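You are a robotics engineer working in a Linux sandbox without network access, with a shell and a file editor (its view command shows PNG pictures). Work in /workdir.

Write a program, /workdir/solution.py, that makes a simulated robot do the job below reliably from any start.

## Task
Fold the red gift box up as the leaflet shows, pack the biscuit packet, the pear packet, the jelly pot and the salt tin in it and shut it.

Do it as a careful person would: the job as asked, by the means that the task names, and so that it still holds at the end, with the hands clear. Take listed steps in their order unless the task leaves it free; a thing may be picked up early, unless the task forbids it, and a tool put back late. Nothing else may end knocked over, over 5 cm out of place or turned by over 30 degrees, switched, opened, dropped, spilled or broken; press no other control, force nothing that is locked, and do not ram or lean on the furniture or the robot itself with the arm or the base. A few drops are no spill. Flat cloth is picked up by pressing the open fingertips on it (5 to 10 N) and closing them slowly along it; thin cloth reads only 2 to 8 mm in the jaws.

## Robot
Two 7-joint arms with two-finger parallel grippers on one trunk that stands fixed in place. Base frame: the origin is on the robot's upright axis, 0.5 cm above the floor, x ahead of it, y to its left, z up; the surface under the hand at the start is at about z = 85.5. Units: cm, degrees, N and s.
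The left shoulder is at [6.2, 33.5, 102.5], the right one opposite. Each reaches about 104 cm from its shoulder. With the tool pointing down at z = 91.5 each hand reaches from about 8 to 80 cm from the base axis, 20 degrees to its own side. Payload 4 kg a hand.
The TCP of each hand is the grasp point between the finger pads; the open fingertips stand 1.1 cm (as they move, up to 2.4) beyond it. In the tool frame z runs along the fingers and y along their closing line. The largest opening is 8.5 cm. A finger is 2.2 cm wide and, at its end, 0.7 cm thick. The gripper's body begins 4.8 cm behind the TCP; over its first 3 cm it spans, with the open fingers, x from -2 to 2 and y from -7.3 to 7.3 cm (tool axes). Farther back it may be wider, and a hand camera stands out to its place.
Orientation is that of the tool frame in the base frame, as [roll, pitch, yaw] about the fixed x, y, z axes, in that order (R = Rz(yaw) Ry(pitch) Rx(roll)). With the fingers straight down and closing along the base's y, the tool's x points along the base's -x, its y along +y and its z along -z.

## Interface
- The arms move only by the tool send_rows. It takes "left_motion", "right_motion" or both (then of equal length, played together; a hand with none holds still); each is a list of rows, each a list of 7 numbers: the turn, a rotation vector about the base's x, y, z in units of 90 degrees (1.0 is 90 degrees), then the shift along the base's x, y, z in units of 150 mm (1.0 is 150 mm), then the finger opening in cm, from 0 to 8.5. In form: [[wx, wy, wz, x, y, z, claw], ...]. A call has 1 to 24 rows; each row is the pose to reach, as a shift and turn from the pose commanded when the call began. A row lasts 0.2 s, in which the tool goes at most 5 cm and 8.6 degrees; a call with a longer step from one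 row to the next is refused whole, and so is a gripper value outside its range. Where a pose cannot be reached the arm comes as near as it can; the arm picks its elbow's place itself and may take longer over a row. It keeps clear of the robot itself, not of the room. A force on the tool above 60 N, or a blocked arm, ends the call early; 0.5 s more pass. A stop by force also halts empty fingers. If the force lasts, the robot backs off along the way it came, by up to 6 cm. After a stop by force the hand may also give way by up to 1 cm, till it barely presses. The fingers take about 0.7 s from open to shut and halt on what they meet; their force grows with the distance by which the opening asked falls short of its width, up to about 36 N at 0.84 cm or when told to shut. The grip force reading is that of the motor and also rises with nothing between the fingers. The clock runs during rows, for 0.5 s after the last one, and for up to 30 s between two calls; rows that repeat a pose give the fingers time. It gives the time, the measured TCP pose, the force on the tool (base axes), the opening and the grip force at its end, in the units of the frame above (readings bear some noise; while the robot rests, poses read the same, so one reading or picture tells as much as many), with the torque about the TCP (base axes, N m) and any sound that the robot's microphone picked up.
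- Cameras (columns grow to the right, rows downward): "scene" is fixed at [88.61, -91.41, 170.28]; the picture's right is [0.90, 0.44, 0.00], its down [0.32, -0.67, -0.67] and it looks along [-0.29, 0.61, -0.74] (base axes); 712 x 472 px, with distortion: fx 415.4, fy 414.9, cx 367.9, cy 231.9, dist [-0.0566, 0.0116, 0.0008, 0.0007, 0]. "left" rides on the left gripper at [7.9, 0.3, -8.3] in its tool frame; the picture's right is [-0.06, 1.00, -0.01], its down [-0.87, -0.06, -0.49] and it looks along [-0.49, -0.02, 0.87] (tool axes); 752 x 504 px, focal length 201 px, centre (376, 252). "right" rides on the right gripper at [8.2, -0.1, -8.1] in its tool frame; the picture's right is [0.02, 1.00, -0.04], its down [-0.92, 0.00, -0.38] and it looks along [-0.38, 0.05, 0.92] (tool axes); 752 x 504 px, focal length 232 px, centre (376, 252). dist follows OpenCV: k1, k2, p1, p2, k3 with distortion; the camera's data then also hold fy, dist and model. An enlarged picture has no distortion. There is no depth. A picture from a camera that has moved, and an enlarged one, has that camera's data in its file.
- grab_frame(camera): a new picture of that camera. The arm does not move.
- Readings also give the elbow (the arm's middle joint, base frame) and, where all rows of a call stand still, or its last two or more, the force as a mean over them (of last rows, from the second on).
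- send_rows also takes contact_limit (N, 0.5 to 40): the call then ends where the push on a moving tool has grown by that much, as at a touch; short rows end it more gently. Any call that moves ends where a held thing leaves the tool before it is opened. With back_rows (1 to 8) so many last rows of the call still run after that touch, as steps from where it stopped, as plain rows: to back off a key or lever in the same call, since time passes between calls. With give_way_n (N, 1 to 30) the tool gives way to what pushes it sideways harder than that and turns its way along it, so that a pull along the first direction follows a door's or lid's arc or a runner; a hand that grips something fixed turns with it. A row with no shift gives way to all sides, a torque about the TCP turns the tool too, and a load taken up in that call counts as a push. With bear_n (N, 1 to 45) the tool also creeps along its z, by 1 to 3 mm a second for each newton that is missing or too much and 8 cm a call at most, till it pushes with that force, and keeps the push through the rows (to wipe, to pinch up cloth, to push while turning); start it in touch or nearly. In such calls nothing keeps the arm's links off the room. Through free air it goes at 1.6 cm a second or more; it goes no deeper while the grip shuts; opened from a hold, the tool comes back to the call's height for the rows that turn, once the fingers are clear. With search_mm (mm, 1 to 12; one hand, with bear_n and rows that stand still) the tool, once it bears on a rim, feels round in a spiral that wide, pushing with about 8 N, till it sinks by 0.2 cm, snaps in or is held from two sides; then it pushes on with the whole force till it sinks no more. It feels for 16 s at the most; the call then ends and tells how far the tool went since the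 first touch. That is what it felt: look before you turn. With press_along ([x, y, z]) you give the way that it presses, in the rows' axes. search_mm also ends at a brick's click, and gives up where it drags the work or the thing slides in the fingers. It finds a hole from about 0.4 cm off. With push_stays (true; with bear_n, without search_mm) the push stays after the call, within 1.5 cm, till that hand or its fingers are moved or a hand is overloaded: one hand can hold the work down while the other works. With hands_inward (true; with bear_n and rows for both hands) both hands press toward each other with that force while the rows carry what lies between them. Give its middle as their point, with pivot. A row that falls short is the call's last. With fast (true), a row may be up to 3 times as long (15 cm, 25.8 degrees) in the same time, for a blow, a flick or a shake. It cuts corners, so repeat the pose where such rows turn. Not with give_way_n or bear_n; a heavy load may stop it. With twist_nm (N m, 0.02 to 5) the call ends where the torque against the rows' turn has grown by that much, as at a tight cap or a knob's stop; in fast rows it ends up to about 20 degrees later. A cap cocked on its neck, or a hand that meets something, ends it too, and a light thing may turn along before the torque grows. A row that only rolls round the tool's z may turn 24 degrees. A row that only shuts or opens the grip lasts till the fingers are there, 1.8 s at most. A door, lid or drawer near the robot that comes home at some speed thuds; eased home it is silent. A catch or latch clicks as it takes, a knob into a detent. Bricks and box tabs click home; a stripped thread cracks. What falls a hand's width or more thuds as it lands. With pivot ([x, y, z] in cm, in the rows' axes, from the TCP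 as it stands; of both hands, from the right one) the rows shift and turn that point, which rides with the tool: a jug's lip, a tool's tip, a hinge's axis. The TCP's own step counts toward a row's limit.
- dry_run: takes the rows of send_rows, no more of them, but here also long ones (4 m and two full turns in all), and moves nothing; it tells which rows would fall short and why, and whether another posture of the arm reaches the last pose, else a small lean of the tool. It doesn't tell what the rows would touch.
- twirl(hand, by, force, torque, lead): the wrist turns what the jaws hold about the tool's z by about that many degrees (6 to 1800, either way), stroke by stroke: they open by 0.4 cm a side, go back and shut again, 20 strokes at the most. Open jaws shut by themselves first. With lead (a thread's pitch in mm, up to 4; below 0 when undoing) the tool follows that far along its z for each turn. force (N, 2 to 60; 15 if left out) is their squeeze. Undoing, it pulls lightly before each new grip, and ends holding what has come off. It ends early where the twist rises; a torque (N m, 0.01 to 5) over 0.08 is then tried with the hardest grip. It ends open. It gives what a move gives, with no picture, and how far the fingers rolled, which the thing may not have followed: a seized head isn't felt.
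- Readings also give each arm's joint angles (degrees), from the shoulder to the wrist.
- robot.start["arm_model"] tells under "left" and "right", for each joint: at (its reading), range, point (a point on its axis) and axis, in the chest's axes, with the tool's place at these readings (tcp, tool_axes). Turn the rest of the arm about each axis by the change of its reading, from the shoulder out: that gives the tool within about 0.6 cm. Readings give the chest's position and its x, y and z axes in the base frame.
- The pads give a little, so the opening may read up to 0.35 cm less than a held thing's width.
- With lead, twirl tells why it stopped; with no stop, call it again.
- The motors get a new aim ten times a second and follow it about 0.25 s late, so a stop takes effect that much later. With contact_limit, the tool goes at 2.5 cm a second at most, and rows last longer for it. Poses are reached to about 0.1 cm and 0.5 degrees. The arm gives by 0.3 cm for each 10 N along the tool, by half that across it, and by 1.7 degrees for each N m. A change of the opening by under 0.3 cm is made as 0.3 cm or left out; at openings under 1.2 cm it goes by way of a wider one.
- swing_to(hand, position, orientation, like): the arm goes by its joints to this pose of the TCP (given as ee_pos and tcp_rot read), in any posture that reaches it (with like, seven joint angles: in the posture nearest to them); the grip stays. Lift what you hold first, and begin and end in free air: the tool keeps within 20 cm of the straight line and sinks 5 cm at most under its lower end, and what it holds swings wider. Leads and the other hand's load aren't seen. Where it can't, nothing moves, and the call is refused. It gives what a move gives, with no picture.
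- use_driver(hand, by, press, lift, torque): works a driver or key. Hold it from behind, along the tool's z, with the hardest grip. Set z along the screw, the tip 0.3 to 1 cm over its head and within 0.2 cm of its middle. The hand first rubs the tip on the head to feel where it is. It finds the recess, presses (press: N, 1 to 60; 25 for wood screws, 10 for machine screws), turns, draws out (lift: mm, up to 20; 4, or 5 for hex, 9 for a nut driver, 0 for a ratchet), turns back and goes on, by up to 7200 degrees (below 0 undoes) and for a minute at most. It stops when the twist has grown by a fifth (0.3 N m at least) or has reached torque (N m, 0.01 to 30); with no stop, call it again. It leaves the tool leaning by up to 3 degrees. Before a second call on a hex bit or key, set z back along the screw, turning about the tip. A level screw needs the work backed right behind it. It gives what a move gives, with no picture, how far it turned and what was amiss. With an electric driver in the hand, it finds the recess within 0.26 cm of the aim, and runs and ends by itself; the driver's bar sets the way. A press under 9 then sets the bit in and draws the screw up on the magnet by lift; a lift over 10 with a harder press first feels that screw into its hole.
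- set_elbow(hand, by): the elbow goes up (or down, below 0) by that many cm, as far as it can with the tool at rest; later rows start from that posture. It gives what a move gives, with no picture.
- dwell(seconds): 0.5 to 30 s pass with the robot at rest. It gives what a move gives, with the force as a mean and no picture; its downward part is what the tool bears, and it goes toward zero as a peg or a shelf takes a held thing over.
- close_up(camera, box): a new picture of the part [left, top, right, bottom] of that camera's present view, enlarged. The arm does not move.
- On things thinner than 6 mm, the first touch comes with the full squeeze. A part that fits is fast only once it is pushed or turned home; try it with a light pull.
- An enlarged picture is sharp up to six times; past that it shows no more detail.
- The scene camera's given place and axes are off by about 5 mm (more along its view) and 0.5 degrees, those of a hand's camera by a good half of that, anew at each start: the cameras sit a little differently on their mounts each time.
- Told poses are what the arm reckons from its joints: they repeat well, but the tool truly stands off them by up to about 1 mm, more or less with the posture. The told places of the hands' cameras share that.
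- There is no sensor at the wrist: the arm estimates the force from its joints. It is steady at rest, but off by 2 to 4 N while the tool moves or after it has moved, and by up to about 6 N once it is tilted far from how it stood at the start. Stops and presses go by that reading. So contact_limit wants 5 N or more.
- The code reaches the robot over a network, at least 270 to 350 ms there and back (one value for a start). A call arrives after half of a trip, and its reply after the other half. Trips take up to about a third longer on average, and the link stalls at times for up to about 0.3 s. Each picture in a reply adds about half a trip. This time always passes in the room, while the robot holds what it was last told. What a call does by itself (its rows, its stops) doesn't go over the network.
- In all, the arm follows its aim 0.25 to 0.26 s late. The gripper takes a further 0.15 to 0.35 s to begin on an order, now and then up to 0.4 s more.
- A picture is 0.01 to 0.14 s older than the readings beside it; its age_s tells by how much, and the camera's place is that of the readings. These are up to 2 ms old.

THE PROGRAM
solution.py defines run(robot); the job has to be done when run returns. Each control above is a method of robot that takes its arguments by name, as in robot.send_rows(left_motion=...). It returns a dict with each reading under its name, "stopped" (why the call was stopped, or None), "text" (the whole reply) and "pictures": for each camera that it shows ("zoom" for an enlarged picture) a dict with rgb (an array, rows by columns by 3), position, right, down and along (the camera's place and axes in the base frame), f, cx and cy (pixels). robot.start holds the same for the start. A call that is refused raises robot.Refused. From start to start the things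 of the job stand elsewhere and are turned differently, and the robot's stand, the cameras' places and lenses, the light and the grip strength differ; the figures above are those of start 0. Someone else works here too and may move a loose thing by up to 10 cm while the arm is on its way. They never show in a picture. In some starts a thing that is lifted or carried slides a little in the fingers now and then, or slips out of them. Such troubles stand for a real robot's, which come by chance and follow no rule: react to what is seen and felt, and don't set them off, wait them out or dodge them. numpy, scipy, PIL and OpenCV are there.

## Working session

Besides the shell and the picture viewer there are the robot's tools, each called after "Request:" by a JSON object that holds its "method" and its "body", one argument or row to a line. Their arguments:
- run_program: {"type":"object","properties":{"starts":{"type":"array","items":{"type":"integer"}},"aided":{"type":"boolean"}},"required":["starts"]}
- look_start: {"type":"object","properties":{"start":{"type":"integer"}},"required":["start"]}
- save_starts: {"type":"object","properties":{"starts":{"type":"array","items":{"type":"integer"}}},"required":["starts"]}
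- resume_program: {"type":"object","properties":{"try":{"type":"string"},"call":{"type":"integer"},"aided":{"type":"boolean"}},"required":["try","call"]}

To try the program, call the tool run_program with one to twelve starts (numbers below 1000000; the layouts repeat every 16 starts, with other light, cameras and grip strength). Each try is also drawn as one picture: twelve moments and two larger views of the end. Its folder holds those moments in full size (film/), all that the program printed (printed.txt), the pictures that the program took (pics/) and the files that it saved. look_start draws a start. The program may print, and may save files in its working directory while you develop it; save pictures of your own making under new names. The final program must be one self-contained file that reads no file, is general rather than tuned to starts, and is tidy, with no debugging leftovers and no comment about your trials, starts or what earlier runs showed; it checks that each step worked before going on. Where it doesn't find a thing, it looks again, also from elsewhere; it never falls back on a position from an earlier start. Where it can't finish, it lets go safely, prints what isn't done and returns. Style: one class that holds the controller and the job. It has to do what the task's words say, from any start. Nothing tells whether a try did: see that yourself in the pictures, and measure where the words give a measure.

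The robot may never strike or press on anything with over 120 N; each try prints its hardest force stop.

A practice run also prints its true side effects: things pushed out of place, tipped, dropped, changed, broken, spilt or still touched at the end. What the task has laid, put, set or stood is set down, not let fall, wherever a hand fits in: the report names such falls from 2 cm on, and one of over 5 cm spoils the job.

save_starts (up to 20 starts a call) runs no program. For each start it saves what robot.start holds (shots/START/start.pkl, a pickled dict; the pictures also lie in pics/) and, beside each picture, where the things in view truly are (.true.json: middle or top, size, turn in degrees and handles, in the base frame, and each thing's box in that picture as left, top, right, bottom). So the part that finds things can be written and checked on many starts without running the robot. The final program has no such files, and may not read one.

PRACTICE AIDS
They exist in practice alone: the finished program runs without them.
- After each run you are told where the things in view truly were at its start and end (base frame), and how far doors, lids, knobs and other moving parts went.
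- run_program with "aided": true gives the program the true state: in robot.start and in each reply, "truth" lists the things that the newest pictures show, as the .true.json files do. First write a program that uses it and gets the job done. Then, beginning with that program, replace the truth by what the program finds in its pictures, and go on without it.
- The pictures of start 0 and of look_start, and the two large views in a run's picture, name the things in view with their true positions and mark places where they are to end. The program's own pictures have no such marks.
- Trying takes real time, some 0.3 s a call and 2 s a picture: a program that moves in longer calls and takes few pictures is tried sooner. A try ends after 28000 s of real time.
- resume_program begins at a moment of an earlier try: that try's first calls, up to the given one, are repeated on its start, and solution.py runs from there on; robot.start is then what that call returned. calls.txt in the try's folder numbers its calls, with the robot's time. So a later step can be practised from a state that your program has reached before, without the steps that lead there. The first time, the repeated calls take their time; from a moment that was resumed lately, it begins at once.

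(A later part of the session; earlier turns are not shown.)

```bash
cd /workdir && wc -l src/* && cat src/1_head* src/2_motion*
```

```text
  289 src/1_head.py
  148 src/2_motion.py
  220 src/3_vision.py
  392 src/4_fold.py
  204 src/5_pack.py
   68 src/6_shut.py
   28 src/9_tail.py
 1349 total
"""Fold the red gift box, pack the four things in it and shut it.

Most places are given in the box frame: the origin is on the table under the
middle of the box's floor, u runs toward the lid, v to the left and z up.
Units are cm, degrees and N.
"""
import contextlib
import functools
import itertools
from collections import namedtuple

import cv2
import numpy as np
from scipy.ndimage import map_coordinates
from scipy.spatial.transform import Rotation

U, V, UP = np.eye(3)
SIDE = {"left": 1, "right": -1}
OTHER = {"left": "right", "right": "left"}
SHOULDER = {hand: np.array([6.2, 33.5 * s, 102.5]) for hand, s in SIDE.items()}
JOINT_SIGNS = {hand: np.resize([s, 1], 7) for hand, s in SIDE.items()}
UPPER_ARM, FOREARM, WRIST_TO_TCP = 42.0, 31.4, 31.0
NEAREST, FARTHEST = 27.0, 70.0  # usable distance from shoulder to wrist
STIFFNESS = 15.0                # N per cm that a hand is held off its aim
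PAD = 1.1                       # half a finger's width
FINGER = 1.3                    # a finger's thickness above its tip
CARD = 0.2
EDGE_NOISE = 0.25               # of one outline point, allowing for errors that neighbours share
CREASE_TIME = 8.0               # a fold held this long keeps 60 % of its angle
TIP = {"right": 15.0, "left": 22.0}  # how far each hand tips the box for the other
LID_HINGE = np.array([6.2, 0.0, 5.9])
LID = 12.0

# What is packed, in order: width over length, height, the tint of the label's
# border, the hand's lean, and the place (u) and side (v) in the box.
Kind = namedtuple("Kind", "slim height tint lean u side")
KINDS = {
    "biscuit packet": Kind(0.60, 2.6, (-0.58, -0.22, 0.78), 20, 0.4, 1),
    "pear packet": Kind(0.57, 2.45, (0.48, 0.33, -0.81), 20, 0.4, -1),
    "jelly pot": Kind(1.0, 3.2, (0.61, 0.15, -0.78), 20, 2.9, 0),
    "salt tin": Kind(1.0, 2.6, (-0.23, 0.79, -0.56), 10, -2.2, 0),
}
Thing = namedtuple("Thing", "top yaw length")
Patch = namedtuple("Patch", "outline middle yaw along across bias")
Fit = namedtuple("Fit", "agreeing red box folds")


def mirrored(half):
    return half + [(u, -v) for u, v in reversed(half)]


def cut_pattern():
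    """The flat blank: name -> (parent, point on the hinge, outward way, outline)."""
    wall = [(6.1, 9.85), (11.93, 9.85)]
    ear = [(6.35, 9.85), (6.35, 15.1), (6.7, 15.55), (10.15, 15.55), (11.59, 13.0), (11.77, 9.85)]
    wing = [(12.15, 9.25), (12.58, 10.82), (13.7, 12.06), (15.32, 13.24), (17.18, 14.27),
            (21.66, 14.27), (23.45, 9.25)]
    panels = {
        "floor": (None, (0, 0), (1, 0), mirrored([(-6.1, 10.05), (6.1, 10.05)])),
        "front": ("floor", (-6.1, 0), (-1, 0),
                  mirrored([(-u, v) for u, v in wall] + [(-11.93, 1.1), (-11.0, 0.5)])),
        "back": ("floor", (6.1, 0), (1, 0), mirrored(wall)),
        "lid": ("back", (11.93, 0), (1, 0), mirrored([(11.93, 9.25), (23.9, 9.25)])),
        "tuck": ("lid", (23.9, 0), (1, 0), mirrored([(23.9, 8.86), (27.6, 8.86), (29.15, 7.3)])),
    }
    for side, s in SIDE.items():
        for name, parent, hinge, outline in (
                ("front ear", "front", 9.85, [(-u, v) for u, v in ear]),
                ("back ear", "back", 9.85, ear),
                ("wing", "lid", 9.25, wing),
                ("wall", "floor", 10.1, [(-6.05, 10.05), (-6.05, 15.9), (6.05, 15.9), (6.05, 10.05)]),
                ("rim", f"{side} wall", 15.9, [(-5.9, 15.9), (-5.9, 16.35), (5.9, 16.35), (5.9, 15.9)]),
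                ("lining", f"{side} rim", 16.35, [(-5.9, 16.35), (-5.6, 22.05), (5.6, 22.05), (5.9, 16.35)])):
            panels[f"{side} {name}"] = (parent, (0, s * hinge), (0, s), [(u, s * v) for u, v in outline])
    return panels


PANELS = cut_pattern()


def sin(angle):
    return np.sin(np.radians(angle))


def cos(angle):
    return np.cos(np.radians(angle))


def unit(vector):
    return np.asarray(vector, float) / np.linalg.norm(vector, axis=-1, keepdims=True)


def heading(angle):
    return np.array([cos(angle), sin(angle), 0.0])


def azimuth(vector):
    return np.degrees(np.arctan2(vector[1], vector[0]))


def wrapped(angle):
    return (angle + 180) % 360 - 180


def rotation(axis, angle):
    return cv2.Rodrigues(unit(axis) * np.radians(angle))[0]


def tool(yaw, lean=0.0, toward=0.0):
    """Fingers down, the camera's side toward `yaw`, the wrist leaning to the azimuth `toward`."""
    return rotation(heading(toward + 90), lean) @ rotation(UP, yaw) @ np.diag([1.0, -1.0, -1.0])


def tip_length(gap):
    """How far the fingertips stand beyond the TCP at this opening."""
    return np.sqrt(5.7 ** 2 - (gap / 2 - 0.55) ** 2) - 3.27


def fingertip(pose):
    position, axes, gap = pose
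    return position + axes[:, 2] * tip_length(gap)


def shifted(pose, shift):
    return pose[0] + shift, pose[1], pose[2]


def backed(pose, distance):
    return shifted(pose, -distance * pose[1][:, 2])


def opened(pose, gap):
    return pose[0], pose[1], gap


def turned(pose, point, axis, angle):
    turn = rotation(axis, angle)
    return point + turn @ (pose[0] - point), turn @ pose[1], pose[2]


def arc(pose, point, axis, angle, step=4.0):
    count = max(1, int(np.ceil(abs(angle) / step)))
    return [turned(pose, point, axis, angle * (i + 1) / count) for i in range(count)]


def arm_line(hand, pose):
    """From the shoulder to the wrist."""
    return backed(pose, WRIST_TO_TCP)[0] - SHOULDER[hand]


def stretch(hand, pose):
    return np.linalg.norm(arm_line(hand, pose))


def strain(hand, pose):
    """How far the pose lies outside the arm's easy reach and the wrist's easy twist."""
    span, twist = stretch(hand, pose), wrapped(azimuth(pose[1][:, 0]) - azimuth(arm_line(hand, pose)))
    return max(0, span - FARTHEST + 2, NEAREST + 3 - span) + max(0, abs(twist) - 145) / 5


def relaxed(hand, pose):
    """The pose, leant about the fingertip toward the shoulder as far as its reach needs."""
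    tip = fingertip(pose)
    for _ in range(20):
        if stretch(hand, pose) > FARTHEST:
            pose = turned(pose, tip, np.cross(UP, SHOULDER[hand] - tip), 2)
    return pose


def pose_of(hand, joints, gap=0.0):
    position, axes = SHOULDER[hand], np.eye(3)
    for angle, axis, length in zip(joints, (-UP, V, UP, V, UP, V, UP), (0, 0, UPPER_ARM, 0, FOREARM, 0, WRIST_TO_TCP)):
        axes = axes @ rotation(axis, angle)
        position = position + length * axes[:, 2]
    return position, axes * [-1, -1, 1], gap


def posture(hand, pose):
    """Joint angles for the pose: the elbow up, and the wrist as far from its end stops as can be."""
    line, span = arm_line(hand, pose), stretch(hand, pose)
    elbow = np.degrees(np.arccos(min(1, (span ** 2 - UPPER_ARM ** 2 - FOREARM ** 2) / (2 * UPPER_ARM * FOREARM))))
    lift = np.degrees(np.arccos(line[2] / span)) - azimuth([UPPER_ARM + FOREARM * cos(elbow), FOREARM * sin(elbow)])
    arm = [-azimuth(line), lift, 0.0, elbow]
    forearm = rotation(UP, azimuth(line)) @ rotation(V, lift + elbow)
    a, b, c = Rotation.from_matrix(forearm.T @ pose[1] * [-1, -1, 1]).as_euler("ZYZ", degrees=True)
    wrists = (a, b, c), (wrapped(a + 180), -b, wrapped(c + 180))
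    return np.r_[arm, min(wrists, key=lambda wrist: max(1.25 * abs(wrist[0]), abs(wrist[2])))]


def blendable(hand, pose):
    """Position, lean and yaw. The yaw wraps at the wrist's end stop, which blends so avoid."""
    position, axes, _ = pose
    axis = np.cross(axes[:, 2], UP)
    size = max(np.linalg.norm(axis), 1e-9)
    lean = axis / size * np.arctan2(size, -axes[2, 2])
    middle = azimuth(arm_line(hand, pose))
    yaw = middle + wrapped(azimuth(cv2.Rodrigues(-lean)[0] @ axes[:, 0]) - middle)
    return np.r_[position, lean, yaw]


def blend(hand, poses, step, turn):
    """The way on from the first pose, cut into steps of `step` cm and `turn` degrees at most."""
    path = []
    for last, pose in zip(poses, poses[1:]):
        start = blendable(hand, last)
        change = blendable(hand, pose) - start
        angle = np.degrees(np.linalg.norm(change[3:6])) + abs(change[6])
        count = 1 + int(0.999 * max(np.linalg.norm(change[:3]) / step, angle / turn))
        for mix in np.linspace(start, start + change, count + 1)[1:]:
            path.append((mix[:3], cv2.Rodrigues(mix[3:6])[0] @ tool(mix[6]), pose[2]))
    return path


def clearance(pose, points):
    """The least distance from the points to the hand: fingers, links, body, camera and wrist."""
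    half = pose[2] / 2
    low = np.array([[-PAD, half, 0], [-2, half, 3.5], [-2.5, -8, 7], [0, -2.5, 9], [-5.5, -4.5, 10.4]])
    high = np.array([[PAD, half + FINGER, 3.5], [2, half + 2.8, 7], [2.5, 7.3, 11], [9.5, 2.5, 14], [4.5, 4.5, 30]])
    seen = (points - fingertip(pose)) @ pose[1] * [1, 1, -1]
    seen[:, 1] = np.abs(seen[:, 1])
    return np.maximum(low - seen[:, None], seen[:, None] - high).max(axis=2).min()


def edge_points(outline, spacing=0.5):
    """Points along a closed outline, clear of its corners, and the way each edge runs."""
    corners = np.c_[outline, np.zeros(len(outline))]
    points, ways = [], []
    for a, b in zip(corners, np.roll(corners, -1, axis=0)):
        for distance in np.arange(0.4, np.linalg.norm(b - a) - 0.3, spacing):
            ways.append(unit(b - a))
            points.append(a + distance * ways[-1])
    return np.array(points), np.array(ways)


def project(camera, points):
    position, axes, focal, centre = camera
    seen = (points - position) @ axes
    return np.clip(centre + focal * seen[..., :2] / np.maximum(seen[..., 2:], 0.5), -9000, 9000)


def on_plane(camera, pixels, height):
    position, axes, focal, centre = camera
    rays = np.c_[(pixels - centre) / focal, np.ones(len(pixels))] @ axes.T
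    return position + rays * (height - position[2]) / np.minimum(rays[:, 2:], -0.05)


def sample(image, pixels):
    return map_coordinates(image, [pixels[..., 1], pixels[..., 0]], order=1, cval=np.nan)


def redness(rgb):
    """Above 0.25 on the red card and near 0 on wood and grey, in sun and in shade."""
    tint = np.log(rgb + 8) @ np.float32([1, -1.5, 0.5])
    return tint - np.clip(np.percentile(tint[::4, ::4], 30), -0.3, 0.25)


def patches(camera, image, levels, height):
    """Label-sized convex patches above each level. The bias is how far the level is from their edge's middle."""
    enlarged = cv2.resize(image, None, fx=2, fy=2)
    for level in levels:
        for contour in cv2.findContours(np.uint8(enlarged > level), cv2.RETR_LIST, cv2.CHAIN_APPROX_NONE)[0]:
            if len(contour) < 80 or -cv2.contourArea(contour, True) < 0.92 * cv2.contourArea(cv2.convexHull(contour)):
                continue
            outline = on_plane(camera, contour[::3, 0] / 2 - 0.25, height)
            m = cv2.moments(cv2.convexHull(np.float32(outline[:, :2])))
            if 3 < m["m00"] < 30:
                middle = np.array([m["m10"] / m["m00"], m["m01"] / m["m00"], height])
                spreads, ways = np.linalg.eigh(np.array([[m["mu20"], m["mu11"]], [m["mu11"], m["mu02"]]]) / m["m00"])
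                edge = [np.median(sample(image, project(camera, outline + d * unit(outline - middle)))) for d in (-0.25, 0.35)]
                yield Patch(outline, middle, azimuth(ways[:, 1]), *np.sqrt(spreads[::-1]), abs(level - np.mean(edge)))


def is_label(kind, patch, camera, shades, least):
    """A label has the kind's shape, bears print and has a darker border, tinted by `least` at least."""
    def colours(points):
        pixels = project(camera, points)
        return np.column_stack([sample(shades[..., k], pixels) for k in range(3)])

    if abs(np.log(patch.across / patch.along / (1 if kind.slim == 1 else 0.71 * kind.slim))) > 0.2:
        return False
    spokes = patch.outline - patch.middle
    paper = np.median(colours(patch.outline - 0.25 * unit(spokes)), axis=0)
    ink = min(colours(patch.middle + share * spokes)[:, 1].min() for share in (0.15, 0.3, 0.45))
    border = colours(patch.outline + 0.35 * unit(spokes)) - paper
    tint = border - border.mean(axis=1, keepdims=True)
    return (ink < paper[1] - 0.08 and np.median(border, axis=0).min() < -0.25
            and np.mean(tint @ kind.tint > least) > 0.8 and unit(np.median(tint, axis=0)) @ kind.tint > 0.8)


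class GiftBoxJob:
    """The controller and the job. A hand's pose is (TCP position, tool axes, opening)."""

    def __init__(self, robot):
        self.robot = robot
        self.reply = robot.start
        self.aim = {hand: opened(self.measured(hand), 8.5) for hand in SIDE}
        self.unloaded = {}
        self.clicks = 0
        self.mount = {name: np.zeros(7) for name in ("left", "right", "scene")}
        self.edges = {name: edge_points(panel[3]) for name, panel in PANELS.items()}
        self.table = 85.5
        self.box = None
        self.blank = None
        self.folds = dict.fromkeys(PANELS, 0.0)
        self.locked = {"floor"}
        self.things = {}
        self.held = None
        self.done = []

    # Frames and readings

    @property
    def axes(self):
        return rotation(UP, self.box[2])

    def point(self, place, box=None):
        x, y, yaw = self.box if box is None else box
        return np.array([x, y, self.table]) + rotation(UP, yaw) @ np.asarray(place, float)

    def local(self, point):
        return self.axes.T @ (point - self.point([0, 0, 0]))

    def at(self, place, axes, gap=0.0, corner=(0.0, 0.0), box=None):
        """The pose that puts the fingertips' point `corner` (tool x, y) at a place of the box frame."""
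        axes = rotation(UP, (self.box if box is None else box)[2]) @ axes
        return self.point(place, box) - axes @ [*corner, tip_length(gap)], axes, gap

    def measured(self, hand):
        axes = Rotation.from_euler("xyz", self.reply[f"{hand}_tcp_rot"], degrees=True).as_matrix()
        return np.array(self.reply[f"{hand}_ee_pos"], float), axes, self.gap(hand)

    def joints(self, hand):
        return JOINT_SIGNS[hand] * self.reply[f"{hand}_joint angles"]

    def gap(self, hand):
        return self.reply[f"{hand}_finger_gap"]

    def force(self, hand):
        """The force on the hand, in the box's axes."""
        return self.axes.T @ self.reply.get(f"{hand}_mean force", self.reply[f"{hand}_contact_force"])

    # Motion

    def note(self, reply):
        self.reply = reply
        self.clicks += str(reply.get("heard", "")).count("click")

    def resync(self, hand):
        self.aim[hand] = opened(self.measured(hand), self.aim[hand][2])

    def move(self, hand, *poses, step=3.0, turn=8.0, **options):
        """Go through the poses, `step` cm and `turn` degrees a row at most. False if stopped."""
        while poses:
            position, axes, _ = self.aim[hand]
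            path = blend(hand, [self.aim[hand], *poses], step, turn)
            part, poses = path[:24], path[24:]
            rows = [np.r_[Rotation.from_matrix(r @ axes.T).as_rotvec(degrees=True) / 90,
                          (p - position) / 15, np.clip(gap, 0, 8.5)].tolist() for p, r, gap in part]
            self.note(self.robot.send_rows(**{f"{hand}_motion": rows}, **options))
            self.aim[hand] = part[-1]
            if self.reply["stopped"] or "out of reach" in self.reply["text"]:
                self.resync(hand)
            if self.reply["stopped"]:
                return False
        return True

    def travel(self, hand, *poses):
        """Move through free air. The fingertip goes straight; the hand turns so that no joint winds up."""
        path, last, joints = [], self.aim[hand], self.joints(hand)
        for pose in poses:
            goal = posture(hand, pose)
            for share in np.linspace(0, 1, 2 + int(np.abs(goal - joints).max() / 15))[1:-1]:
                between = pose_of(hand, joints + share * (goal - joints), pose[2])
                path.append(shifted(between, (1 - share) * fingertip(last) + share * fingertip(pose) - fingertip(between)))
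            path.append(pose)
            last, joints = pose, goal
        self.move(hand, *path, step=4.0)
        if abs(self.joints(hand)[2]) > 35 and joints[1] > 12:
            self.note(self.robot.set_elbow(hand=hand, by=30))
        if np.linalg.norm(self.measured(hand)[0] - last[0]) > 0.2:
            self.resync(hand)
            self.move(hand, last)

    def hop(self, hand, pose):
        """Travel level, at the height of the higher end."""
        rise = pose[0][2] - self.aim[hand][0][2]
        self.travel(hand, relaxed(hand, shifted(self.aim[hand] if rise > 0 else pose, abs(rise) * UP)), pose)

    def grip(self, hand, gap):
        """Set the opening; gives the opening that the fingers came to."""
        pose = opened(self.aim[hand], gap)
        self.move(hand, pose, pose)
        return self.gap(hand)

    def wait(self, seconds=CREASE_TIME):
        self.note(self.robot.dwell(seconds=seconds))

    def press(self, hand, force):
        """Bear straight down and keep doing so; the slant offsets the arm's own outward give."""
        outward = heading(azimuth(self.aim[hand][0] - SHOULDER[hand]))
        way = unit(-0.35 * outward - UP)
        self.move(hand, *[self.aim[hand]] * 5, bear_n=force, push_stays=True, press_along=way.tolist())
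        self.resync(hand)
        self.unloaded[hand] = self.aim[hand]
        self.aim[hand] = shifted(self.aim[hand], 0.8 * way * force / STIFFNESS)

    def ease(self, hand):
        """End a press without leaving its place."""
        if hand in self.unloaded:
            self.move(hand, self.unloaded.pop(hand), step=1.0)

    def let_go(self, hand, gap=2.5):
        self.ease(hand)
        if gap:
            self.grip(hand, gap)
        clear = shifted(self.aim[hand], 3 * UP)
        self.move(hand, clear, shifted(backed(clear, 4), 3 * UP), step=2.0)
        self.resync(hand)

    def park(self, hand):
        """Wait beside the box with the camera on it, and with the upper arm short of upright."""
        s = SIDE[hand]
        v, z = (24, 16) if hand == "left" else (-18, 24)
        poses = [relaxed(hand, self.at([u, v, z], tool(-25 * s, 17 - u, 150 * s))) for u in range(-8, 9)]
        pose = next((p for p in poses if posture(hand, p)[1] > 10 and stretch(hand, p) > NEAREST + 5), poses[-1])
        self.travel(hand, pose)
        self.unwind(hand, pose)

    def unwind(self, hand, pose):
        """Swing the arm to its usual posture for the pose, if it is far from that."""
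        like = posture(hand, pose)
        if np.abs(like - self.joints(hand)).max() > 80:
            orientation = Rotation.from_matrix(pose[1]).as_euler("xyz", degrees=True)
            with contextlib.suppress(self.robot.Refused):
                self.note(self.robot.swing_to(hand=hand, position=pose[0].tolist(), orientation=orientation.tolist(),
                                              like=(like * JOINT_SIGNS[hand]).tolist()))
                self.resync(hand)
```

```bash
cd /workdir && cat dev/dbg.py && cat build && cat res && cat sm && cat lg
```

```text
# ---- practice harness ----
import pickle, sys, traceback
SH={'front wall':'front','back wall':'back','lid':'lid','tuck flap':'tuck'}
for _s in ('left','right'):
    SH.update({f'{_s} front ear':f'{_s} front ear',f'{_s} back ear':f'{_s} back ear',f'{_s} outer wall':f'{_s} wall',f'{_s} wall top':f'{_s} rim',f'{_s} inner wall':f'{_s} lining',f'{_s} lid wing':f'{_s} wing'})
AB={'front':'FW','back':'BW','lid':'LID','tuck':'TF'}
for _s in ('left','right'):
    AB.update({f'{_s} {k}':_s[0].upper()+v for k,v in (('front ear','FE'),('back ear','BE'),('wall','O'),('rim','T'),('lining','I'),('wing','W'))})
class Spy:
    def __init__(s,robot,job): s.r=robot; s.j=job; s.start=robot.start; s.Refused=robot.Refused; s.n=0
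    def __getattr__(s,k):
        def f(**kw):
            r=getattr(s.r,k)(**kw); s.n+=1; s.j.spy(k,kw,r); return r
        return f
class Dbg(GiftBoxJob):
    TRUTH=False; SCENE=True
    def __init__(s,robot):
        s.lf=open('log.txt','w',buffering=1); s.tf={}; s.tb=None; s.ti={}; s.recs=[]; s.shown={}; s.raw=[]
        super().__init__(Spy(robot,s)); s.absorb(robot.start)
    def log(s,*a): print(*a,file=s.lf)
    def absorb(s,r):
        s.fresh={SH.get(t['name'][13:],t['name']) for t in r.get('truth',[])}
        for t in r.get('truth',[]):
            if t['name']=='red gift box': s.tb=np.array([*t['centre'][:2],wrapped(t['yaw']+90),t['centre'][2],t['tilt']])
            elif t['name'][13:] in SH: s.tf[SH[t['name'][13:]]]=t['now']
            elif t['name'] in ('biscuit packet','pear packet','jelly pot','salt tin'): s.ti[t['name']]=t
    def spy(s,k,kw,r):
        s.absorb(r)
        st=[f.name for f in traceback.extract_stack() if f.name not in ('f','spy','run','<module>','<lambda>','<listcomp>','move','fold_until','snap','go','fold_walls','fold_side','crease_lid','_run_code','_run_module_as_main','fn','<genexpr>','pack','shut')][-2:]
        o=f"{s.robot.n} {'/'.join(st)}"
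        for h in SIDE:
            if (f'{h}_motion' in kw or kw.get('hand')==h) and s.box is not None:
                old,s.reply=s.reply,r
                o+=f" {h[0]}{s.local(fingertip(s.measured(h))).round(1).tolist()} F{s.force(h).round().astype(int).tolist()} g{s.gap(h)}"+(f"/{r[h+'_gripper_force']}" if s.gap(h)>1 and r[h+'_gripper_force']>1 else '')+f" D{stretch(h,s.measured(h)):.0f} J{np.round(r[h+'_joint angles']).astype(int).tolist()}"
                s.reply=old
        for n,a in s.tf.items():
            if abs(a-s.shown.get(n,0))>1.5: o+=f' {AB[n]}={a:.0f}'; s.shown[n]=a
        if s.tb is not None and s.box is not None:
            d=np.r_[s.local(np.r_[s.tb[:2],0])[:2],s.tb[2]-s.box[2]]
            if max(abs(d)/[0.2,0.2,1.2])>1 or s.tb[4]>1: o+=f' box{d.round(1).tolist()}t{s.tb[4]:.0f}'
        for n,t in s.ti.items():
            c=np.r_[t['centre'],t['tilt']/10,t['yaw']/15]
            if n in s.shown and s.box is not None and np.abs(c-s.shown[n]).max()>0.15: o+=f" {n[:4]}{s.local(c[:3]).round(1).tolist()}y{wrapped(2*(t['yaw']-s.box[2]))/2:.0f}t{t['tilt']}"; s.shown[n]=c
            s.shown.setdefault(n,c)
        if r.get('stopped'): o+=f" !STOP {r['stopped'][:70]}"
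        for l in r['text'].split('\n'):
            if k in('send_rows','dwell') and not l.startswith(('left_','right_','clock','chest')) and 'joints allow' not in l and 'stopped' not in l: o+=' !'+(l if len(l)<130 else l[:25]+'..'+l[-100:])
        s.log(o.replace(', ',','))
        if r.get('pictures') and k=='grab_frame':
            p=dict(r['pictures'][kw['camera']]); p['rgb']=cv2.imencode('.png',np.asarray(p['rgb'],np.uint8))[1]; s.raw.append((kw['camera'],p))
    def state(s): return pickle.loads(pickle.dumps({'things':{k:tuple(v) for k,v in s.things.items()},**{k:getattr(s,k) for k in ('aim','unloaded','clicks','mount','table','box','blank','folds','done','held','locked')}}))
    def rec(s,kind,state,**kw):
        s.recs.append(dict(kind=kind,n=s.robot.n,state=state,raw=s.raw,tb=s.tb,tf=dict(s.tf),fresh=set(s.fresh),ti=dict(s.ti),**kw)); s.raw=[]
    def err(s):
        return None if s.tb is None else np.r_[s.local(np.r_[s.tb[:2],0])[:2],s.tb[2]-s.box[2]].round(2).tolist()
    def survey(s):
        super().survey(); s.rec('survey',s.state())
        s.log('SURVEY',s.box.round(1),s.err(),'dz',None if s.tb is None else round(s.table-s.tb[3]+0.1,2),{k:v.round(2).tolist() for k,v in s.mount.items() if k!='scene'})
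    def locate(s,views,doubtful):
        st=s.state(); super().locate(views,doubtful); s.rec('locate',st,doubtful=doubtful,after=s.state())
        fresh=s.fresh
        if s.SCENE and s.tb is not None: s.robot.grab_frame(camera='scene'); s.raw=[]; s.fresh|=fresh
        s.log('LOOK',s.err(),'moved',(s.box-st['box']).round(1).tolist(),[(AB[n],round(s.folds[n]),s.tf.get(n) if n in s.fresh else None) for n in doubtful])
        if s.TRUTH and s.tb is not None:
            if max(abs(np.array(s.err()))/[0.2,0.2,1.2])>1: s.box=s.tb[:3].copy()
            s.folds.update({n:s.tf[n] for n in doubtful if n in s.tf})
    def terr(s,n,t):
        q=s.ti.get(n)
        return f"{n[:4]}{s.local(t.top).round(1).tolist()}" if not q else f"{n[:4]}{(t.top-np.r_[q['centre'][:2],q['foot_top_z'][1]]).round(2).tolist()}L{t.length-q['size'][0]:.2f}"+(f"y{wrapped(2*(t.yaw-q['yaw']))/2:.0f}" if KINDS[n].slim<1 else '')
    def sight_things(s,spot):
        r=super().sight_things(spot); s.rec('sight',s.state()); s.log('SIGHT',*[s.terr(n,s.things[n]) for n in r]); return r
    def unmoved(s,n,tol):
        r=super().unmoved(n,tol); s.rec('unmoved',s.state(),name=n); s.log('UNMOVED',r,s.terr(n,s.things[n])); return r
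    def in_hand(s,n):
        r=super().in_hand(n); s.rec('hand',s.state(),name=n); s.log('INHAND',None if r is None else np.round(r,2)); return r
    def back_stands(s):
        st=s.state(); r=super().back_stands(); s.rec('back',st); s.log('STANDS',r,s.tf.get('back')); return r
    def fit(s,views,loose,cameras=()):
        r=super().fit(views,loose,cameras)
        if cameras: s.log('FIT',[int(x) for x in r])
        return r
    def give_up(s):
        s.log(traceback.format_exc()); s.rec('fail',s.state()); super().give_up()
    def go(s,fn):
        try: fn()
        except Exception as e: s.log(traceback.format_exc()); print('FAILED',repr(e))
        s.rec('end',s.state()); pickle.dump(s.recs,open('recs.pkl','wb'))
def run(robot):
    j=Dbg(robot); j.go(j.run)
#!/bin/bash
cd /workdir; cat src/*.py > dev/main.py; if [ "$1" = final ]; then cp dev/main.py solution.py; else cat dev/main.py dev/dbg.py "$@" > solution.py; fi; python3 -m py_compile solution.py
#!/usr/bin/env python3
# usage: ./res RUNDIR N 'code using j'   -> builds solution.py that resumes with the state recorded at call N
import sys,pickle,base64,subprocess
sys.path.insert(0,'/workdir/dev')
import ov
recs=ov.load(sys.argv[1]); n=int(sys.argv[2])
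r=[r for r in recs if r['n']==n]
if not r: sys.exit(str([(r['n'],r['kind']) for r in recs if abs(r['n']-n)<25]))
r=r[-1]; st=dict(r.get('after',r['state'])); st['things']={k:tuple(v) for k,v in st['things'].items()}
body='\n'.join('        '+l for l in sys.argv[3].split('\n'))
open('/workdir/dev/_res.py','w').write(f'''
def run(robot):
    import base64
    j=Dbg(robot); j.robot.n={n}
    for k,v in pickle.loads(base64.b64decode({base64.b64encode(pickle.dumps(st))!r})).items(): setattr(j,k,v)
    j.things={{k:Thing(*v) for k,v in j.things.items()}}
    def fn():
{body}
    j.go(fn)
''')
subprocess.run(['/workdir/build','dev/_res.py'])
#!/usr/bin/env python3
# summary of anomalies: ./sm RUNPREFIX
import sys,glob,re,collections
for d in sorted(glob.glob(f'/workdir/runs/{sys.argv[1]}*')):
    L=open(d+'/log.txt').read().split('\n'); n=0; out=[]; cnt=collections.Counter()
    for l in L:
        w=l.split(' ')
        if w[0].isdigit():
            n=int(w[0]); k=w[1] if len(w)>1 else ''
            cnt[k]+=1
            if '!STOP' in l and 'feel_table' not in k and 'set_down' not in k: out.append(f"{n}:{k}:STOP"+('(left)' if 'held thing' in l else ''))
            m=re.search(r'F\[(-?\d+),(-?\d+),(-?\d+)\]',l)
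            if m and not re.search('press$|ease|pry|seat|feel',k) and (f:=sum(int(x)**2 for x in m.groups())**.5)>17: out.append(f'{n}:{k}:F{f:.0f}')
            if 'thud' in l or 'crack' in l: out.append(f'{n}:{k}:sound')
            if 'out of reach' in l: out.append(f'{n}:{k}:reach')
            if re.search(r' (bisc|pear|jell|salt)\[',l) and not re.search('put|set_down|spread|lid|tuck_in|squeeze',k) and not(out and out[-1].endswith('item')): out.append(f'{n}:{k}:item')
        elif w[0]=='LOOK':
            m=re.match(r'LOOK \[(.*?)\] moved \[(.*?)\] (.*)',l)
            if m:
                e=eval(m.group(1))
                if max(abs(e[0]),abs(e[1]),abs(e[2])/5)>0.35: out.append(f'{n}:lookerr{list(e)}')
                for a,b,c in eval(m.group(3)):
                    if c is not None and abs(b-c)>12: out.append(f'{n}:{a}{b}/{c:.0f}')
        elif l.startswith(('UNMOVED False','STANDS False','RuntimeError')) or 'Error' in l[:20] or 'Refused' in l[:30]: out.append(f'{n}:{l[:70]}')
    rep={k:cnt[k] for k,e in (('raise_front',2),('raise_right_back_ear/crease',2),('raise_side/press',4),('tuck_in/travel',3),('press_lid/wait',1),('lower_lid/wait',1),('set_down/grip',4),('fold_wing/wait',2),('fold_tuck/wait',1),('hold_wall/grip',2),('seat_tabs/grip',2)) if cnt[k]>e}
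    print(d[14:],f'L{int(d.split("start")[1])%16} n={n}',rep or '',' '.join(out[:22]).replace(', ',','))
#!/bin/bash
# ./lg RUNDIRPREFIX from to
awk -v a=$2 -v b=$3 '{ if ($1 ~ /^[0-9]+$/) n=$1; if (n>=a && n<=b) print }' /workdir/runs/$1*/log.txt | sed -e "s/ J\[[^]]*\]/${J:+&}/; s/_run_module_as_main.//" | grep -Ev '^[0-9]+ [a-z_/]*( box[^ ]*)?$' | cut -c1-${W:-170}
```

```bash
cd /workdir && cat src/3_vision.py
```

```text
    # Seeing the box

    @staticmethod
    def view(name, picture):
        rgb = cv2.GaussianBlur(np.asarray(picture["rgb"], np.float32), (0, 0), 0.8)
        return {"name": name, "rgb": rgb, "red": redness(rgb), "f": picture["f"],
                "centre": np.array([picture["cx"], picture["cy"]]) - 0.5,
                "position": np.array(picture["position"], float),
                "axes": np.column_stack([picture[key] for key in ("right", "down", "along")])}

    def snap(self, name):
        return self.view(name, self.robot.grab_frame(camera=name)["pictures"][name])

    def camera(self, view, mount=None):
        """The view's camera, corrected by how it truly sits: turn, shift and focal length in %."""
        mount = self.mount[view["name"]] if mount is None else mount
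        return (view["position"] + view["axes"] @ mount[3:6],
                view["axes"] @ cv2.Rodrigues(np.radians(mount[:3]))[0],
                view["f"] * (1 + mount[6] / 100), view["centre"])

    def assemble(self, box, folds):
        """For each panel, the turn and shift that take it from the cut pattern to the base frame."""
        placed = {None: (rotation(UP, box[2]), self.point([0, 0, CARD / 2], box))}
        for name, (parent, hinge, way, _) in PANELS.items():
            turn, shift = placed[parent]
            hinge = np.array([*hinge, 0.0])
            fold = rotation([way[1], -way[0], 0], folds[name])
            placed[name] = turn @ fold, shift + turn @ (hinge - fold @ hinge)
        del placed[None]
        return placed

    @staticmethod
    def silhouette(camera, placed, shape):
        mask = np.zeros(shape, np.uint8)
        for name, (turn, shift) in placed.items():
            pixels = project(camera, np.array(PANELS[name][3]) @ turn[:, :2].T + shift)
            cv2.fillPoly(mask, [np.int32(np.round(pixels * 16))], 1, shift=4)
        return mask

    def overlap(self, views, box, folds):
        """Red pixels less plainly other ones that the box would cover; a dark gripper may hide it."""
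        placed, total = self.assemble(box, folds), 0.0
        for view in views:
            if "vote" not in view:
                view["vote"] = np.where(view["red"] > 0.25, 1.0, -1.0 * (view["rgb"][..., 0] > 85))
            total += view["vote"][self.silhouette(self.camera(view), placed, view["red"].shape) > 0].sum()
        return total

    def rim_points(self, camera, placed):
        """Points along every panel's edge, on the face that the camera sees, and the edges' ways."""
        points, ways = [], []
        for name, (turn, shift) in placed.items():
            face = turn[:, 2] * np.sign(turn[:, 2] @ (camera[0] - shift)) * CARD / 2
            points.append(self.edges[name][0] @ turn.T + shift + face)
            ways.append(self.edges[name][1] @ turn.T)
        return np.vstack(points), np.vstack(ways)

    def match_edges(self, view, reach):
        """Find the card's outline within `reach` cm of where it is expected.

        Gives the rim points' indices, the pixels found and the outward normals, scaled to cm.
        """
        camera, placed = self.camera(view), self.assemble(self.box, self.folds)
        mask = self.silhouette(camera, placed, view["red"].shape).astype(np.float32)
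        points, ways = self.rim_points(camera, placed)
        pixels = project(camera, points)
        scale = np.maximum((points - camera[0]) @ camera[1][:, 2], 0.5) / camera[2]
        normals = unit(project(camera, points + 0.05 * ways) - pixels + 1e-9)[:, ::-1] * [1, -1]
        ahead, behind = (np.max([sample(mask, pixels + s * d * normals) for d in (3, 6)], axis=0) for s in (1, -1))
        normals[ahead > behind] *= -1
        index = np.flatnonzero((np.minimum(ahead, behind) < 0.1) & (scale * camera[2] > 5))
        pixels, normals, scale = pixels[index], normals[index], scale[index]
        offsets = np.linspace(-reach, reach, 61) / scale[:, None]

        def profile(image, extra):
            return sample(image, pixels[:, None] + (offsets + extra)[..., None] * normals[:, None])

        contrast = view["rgb"] @ np.float32([1, -1.6, 0])
        slope = profile(contrast, -0.7) - profile(contrast, 0.7)
        plausible = ((profile(view["red"], -2) > 0.28) & (profile(view["red"], 2) < 0.22)
                     & (profile(view["rgb"][..., 0], 3) > 0.8 * profile(view["rgb"][..., 0], -3)))
        slope = np.where(plausible, slope, 0)
        best = slope.argmax(axis=1)
        good = (slope.max(axis=1) > 5) & (best > 0) & (best < 60)
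        found = pixels + offsets[np.arange(len(best)), best, None] * normals
        return index[good], found[good], (normals * scale[:, None])[good]

    def fit(self, views, loose, cameras=()):
        """Fit the box's place, the `loose` folds (name -> spread) and the cameras' mounts to the outline.

        Gives for each view the number of outline points that agree with the result.
        """
        expected = np.r_[self.box, [self.folds[name] for name in loose], np.zeros(7 * len(cameras))]
        spread = np.r_[0.6, 0.6, 2.5, list(loose.values()), [0.3, 0.3, 0.3, 0.25, 0.25, 0.35, 0.4] * len(cameras)]

        def errors(change):
            state = expected + change * spread
            self.box = state[:3]
            self.folds.update(zip(loose, state[3:]))
            self.mount.update(zip(cameras, state[3 + len(loose):].reshape(-1, 7)))
            placed, parts = self.assemble(self.box, self.folds), []
            for view, (index, found, normals) in zip(views, matches):
                camera = self.camera(view)
                pixels = project(camera, self.rim_points(camera, placed)[0][index])
                parts.append(((pixels - found) * normals).sum(axis=1))
            return np.concatenate(parts)

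        change, identity = np.zeros(len(spread)), np.eye(len(spread))
        for reach in (1.2, 0.8, 0.5, 0.3, 0.3):
            matches = [self.match_edges(view, reach) for view in views]
            base, start = errors(change), change
            slopes = np.column_stack([(errors(change + 1e-3 * step) - base) / 1e-3 for step in identity])
            for _ in range(6):
                weighted = slopes.T / EDGE_NOISE ** 2 / (1 + (4 * (base + slopes @ (change - start)) / reach) ** 2)
                change = np.linalg.solve(weighted @ slopes + identity, weighted @ (slopes @ start - base))
            agreeing = np.abs(errors(change)) < 0.1
        return [part.sum() for part in np.split(agreeing, np.cumsum([len(match[0]) for match in matches])[:-1])]

    def search(self, views, stride):
        """Climb to the place where the box covers the most red."""
        box = self.box
        best = self.overlap(views, box, self.folds)
        while stride > 0.4:
            trials = [box + s * stride * step for step in np.diag([1.0, 1.0, 4.0]) for s in (1, -1)]
            scores = [self.overlap(views, trial, self.folds) for trial in trials]
            if max(scores) > best:
                box, best = trials[np.argmax(scores)], max(scores)
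            else:
                stride /= 2
        return box

    def look(self, hands, *doubtful):
        """Measure anew where the box stands, and how far the `doubtful` panels are folded."""
        views = [self.snap(hand) for hand in hands.split()]
        self.locate(views, doubtful)
        return views

    def locate(self, views, doubtful):
        """Fit from what is expected. A fit from elsewhere wins if it matches more outline and covers more red."""
        expected, elsewhere = dict(self.folds), self.search(views, 4.0)
        loose = {name: 8.0 if name in doubtful else 2.0 for name in PANELS if name not in self.locked}

        def attempt(best, box, folds):
            self.box, self.folds = box, dict(folds)
            agreeing, red = sum(self.fit(views, loose)), self.overlap(views, self.box, self.folds)
            if best and (agreeing < best.agreeing + 5 or red < 1.005 * best.red):
                return best
            return Fit(agreeing, red, self.box, {**expected, **{name: self.folds[name] for name in doubtful}})

        best = attempt(attempt(None, self.box, expected), elsewhere, expected)
        for name in doubtful:
            trials = [{**best.folds, name: angle} for angle in expected[name] + np.arange(-120, 61, 6)]
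            best = attempt(best, best.box, max(
                trials, key=lambda folds: self.overlap(views, best.box, folds) - 3 * abs(folds[name] - expected[name])))
        self.box, self.folds = best.box, best.folds

    def spot_blank(self, views):
        """Slide the cut pattern over a map of the table's red; gives the best place and its share of red."""
        xs, ys = np.arange(0.0, 110.0), np.arange(-80.0, 80.0)
        grid = np.stack([*np.meshgrid(xs, ys), np.full((len(ys), len(xs)), self.table)], axis=-1)
        seen = np.array([sample(view["red"], project(self.camera(view), grid)) for view in views])
        red = np.float32((seen > 0.25).sum(axis=0) / np.maximum(np.isfinite(seen).sum(axis=0), 1))
        best = (0.0, None)
        for yaw in range(-180, 180, 3):
            pattern = np.zeros((69, 69), np.float32)
            for *_, outline in PANELS.values():
                corners = np.array(outline) @ rotation(UP, yaw)[:2, :2].T + 34
                cv2.fillPoly(pattern, [np.int32(np.round(corners * 16))], 1, shift=4)
            kernel = (2 * pattern - cv2.dilate(pattern, np.ones((7, 7)))) / pattern.sum()
            _, share, _, (i, j) = cv2.minMaxLoc(cv2.filter2D(red, -1, kernel, borderType=cv2.BORDER_CONSTANT))
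            if share > best[0]:
                best = (share, np.array([xs[i], ys[j], float(yaw)]))
        return best[1], best[0]

    def feel_table(self):
        self.travel("right", self.at([0, 0, 3.5], tool(0)))
        self.require(not self.move("right", self.at([0, 0, -3], tool(0)), step=0.3, contact_limit=6),
                     "the table isn't felt")
        self.press("right", 8)
        self.table = fingertip(self.measured("right"))[2] - CARD
        self.let_go("right", 0)

    def measure_blank(self):
        """Fit the blank and both hand cameras to views from several sides; False if they disagree."""
        views = []
        for place, axes in (([-7, -2, 19], tool(0, 12, 180)), ([3, -6, 17], tool(80))):
            self.travel("right", self.at(place, axes))
            views.append(self.snap("right"))
        self.box = self.search(views[-1:], 4.0)
        self.fit(views[-1:], {})
        self.feel_table()
        views.append(self.snap("right"))
        self.park("right")
        for place, axes in (([-4, 12, 17], tool(20, 30, 140)), ([4.5, 5.5, 12], tool(75, 35, 90)),
                            ([3, 8, 12], tool(-20, 30, 100))):
            self.travel("left", relaxed("left", self.at(place, axes)))
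            views.append(self.snap("left"))
        return min(self.fit(views, {}, tuple(SIDE))) > 40

    def survey(self):
        """Find the blank, the table's height and, roughly, the things."""
        views = {name: self.view(name, picture) for name, picture in self.robot.start["pictures"].items()}
        for hand, s in SIDE.items():
            self.unwind(hand, (np.array([40.0, 5 + 18 * s, 115]), tool(-25 * s), 0.0))
        for _ in range(3):
            self.box, share = self.spot_blank(views.values())
            if share > 0.35 and self.measure_blank():
                self.blank = self.box.copy()
                self.things = self.read_labels(views["left"], self.table + 4)
                return
            for hand, s in SIDE.items():
                self.travel(hand, (np.array([45.0, 18 * s, 115]), tool(-25 * s), 0.0))
            views = {name: self.snap(name) for name in views}
        self.require(False, "the flat box isn't to be seen")

    @staticmethod
    def require(condition, trouble):
        if not condition:
            raise RuntimeError(trouble)
```

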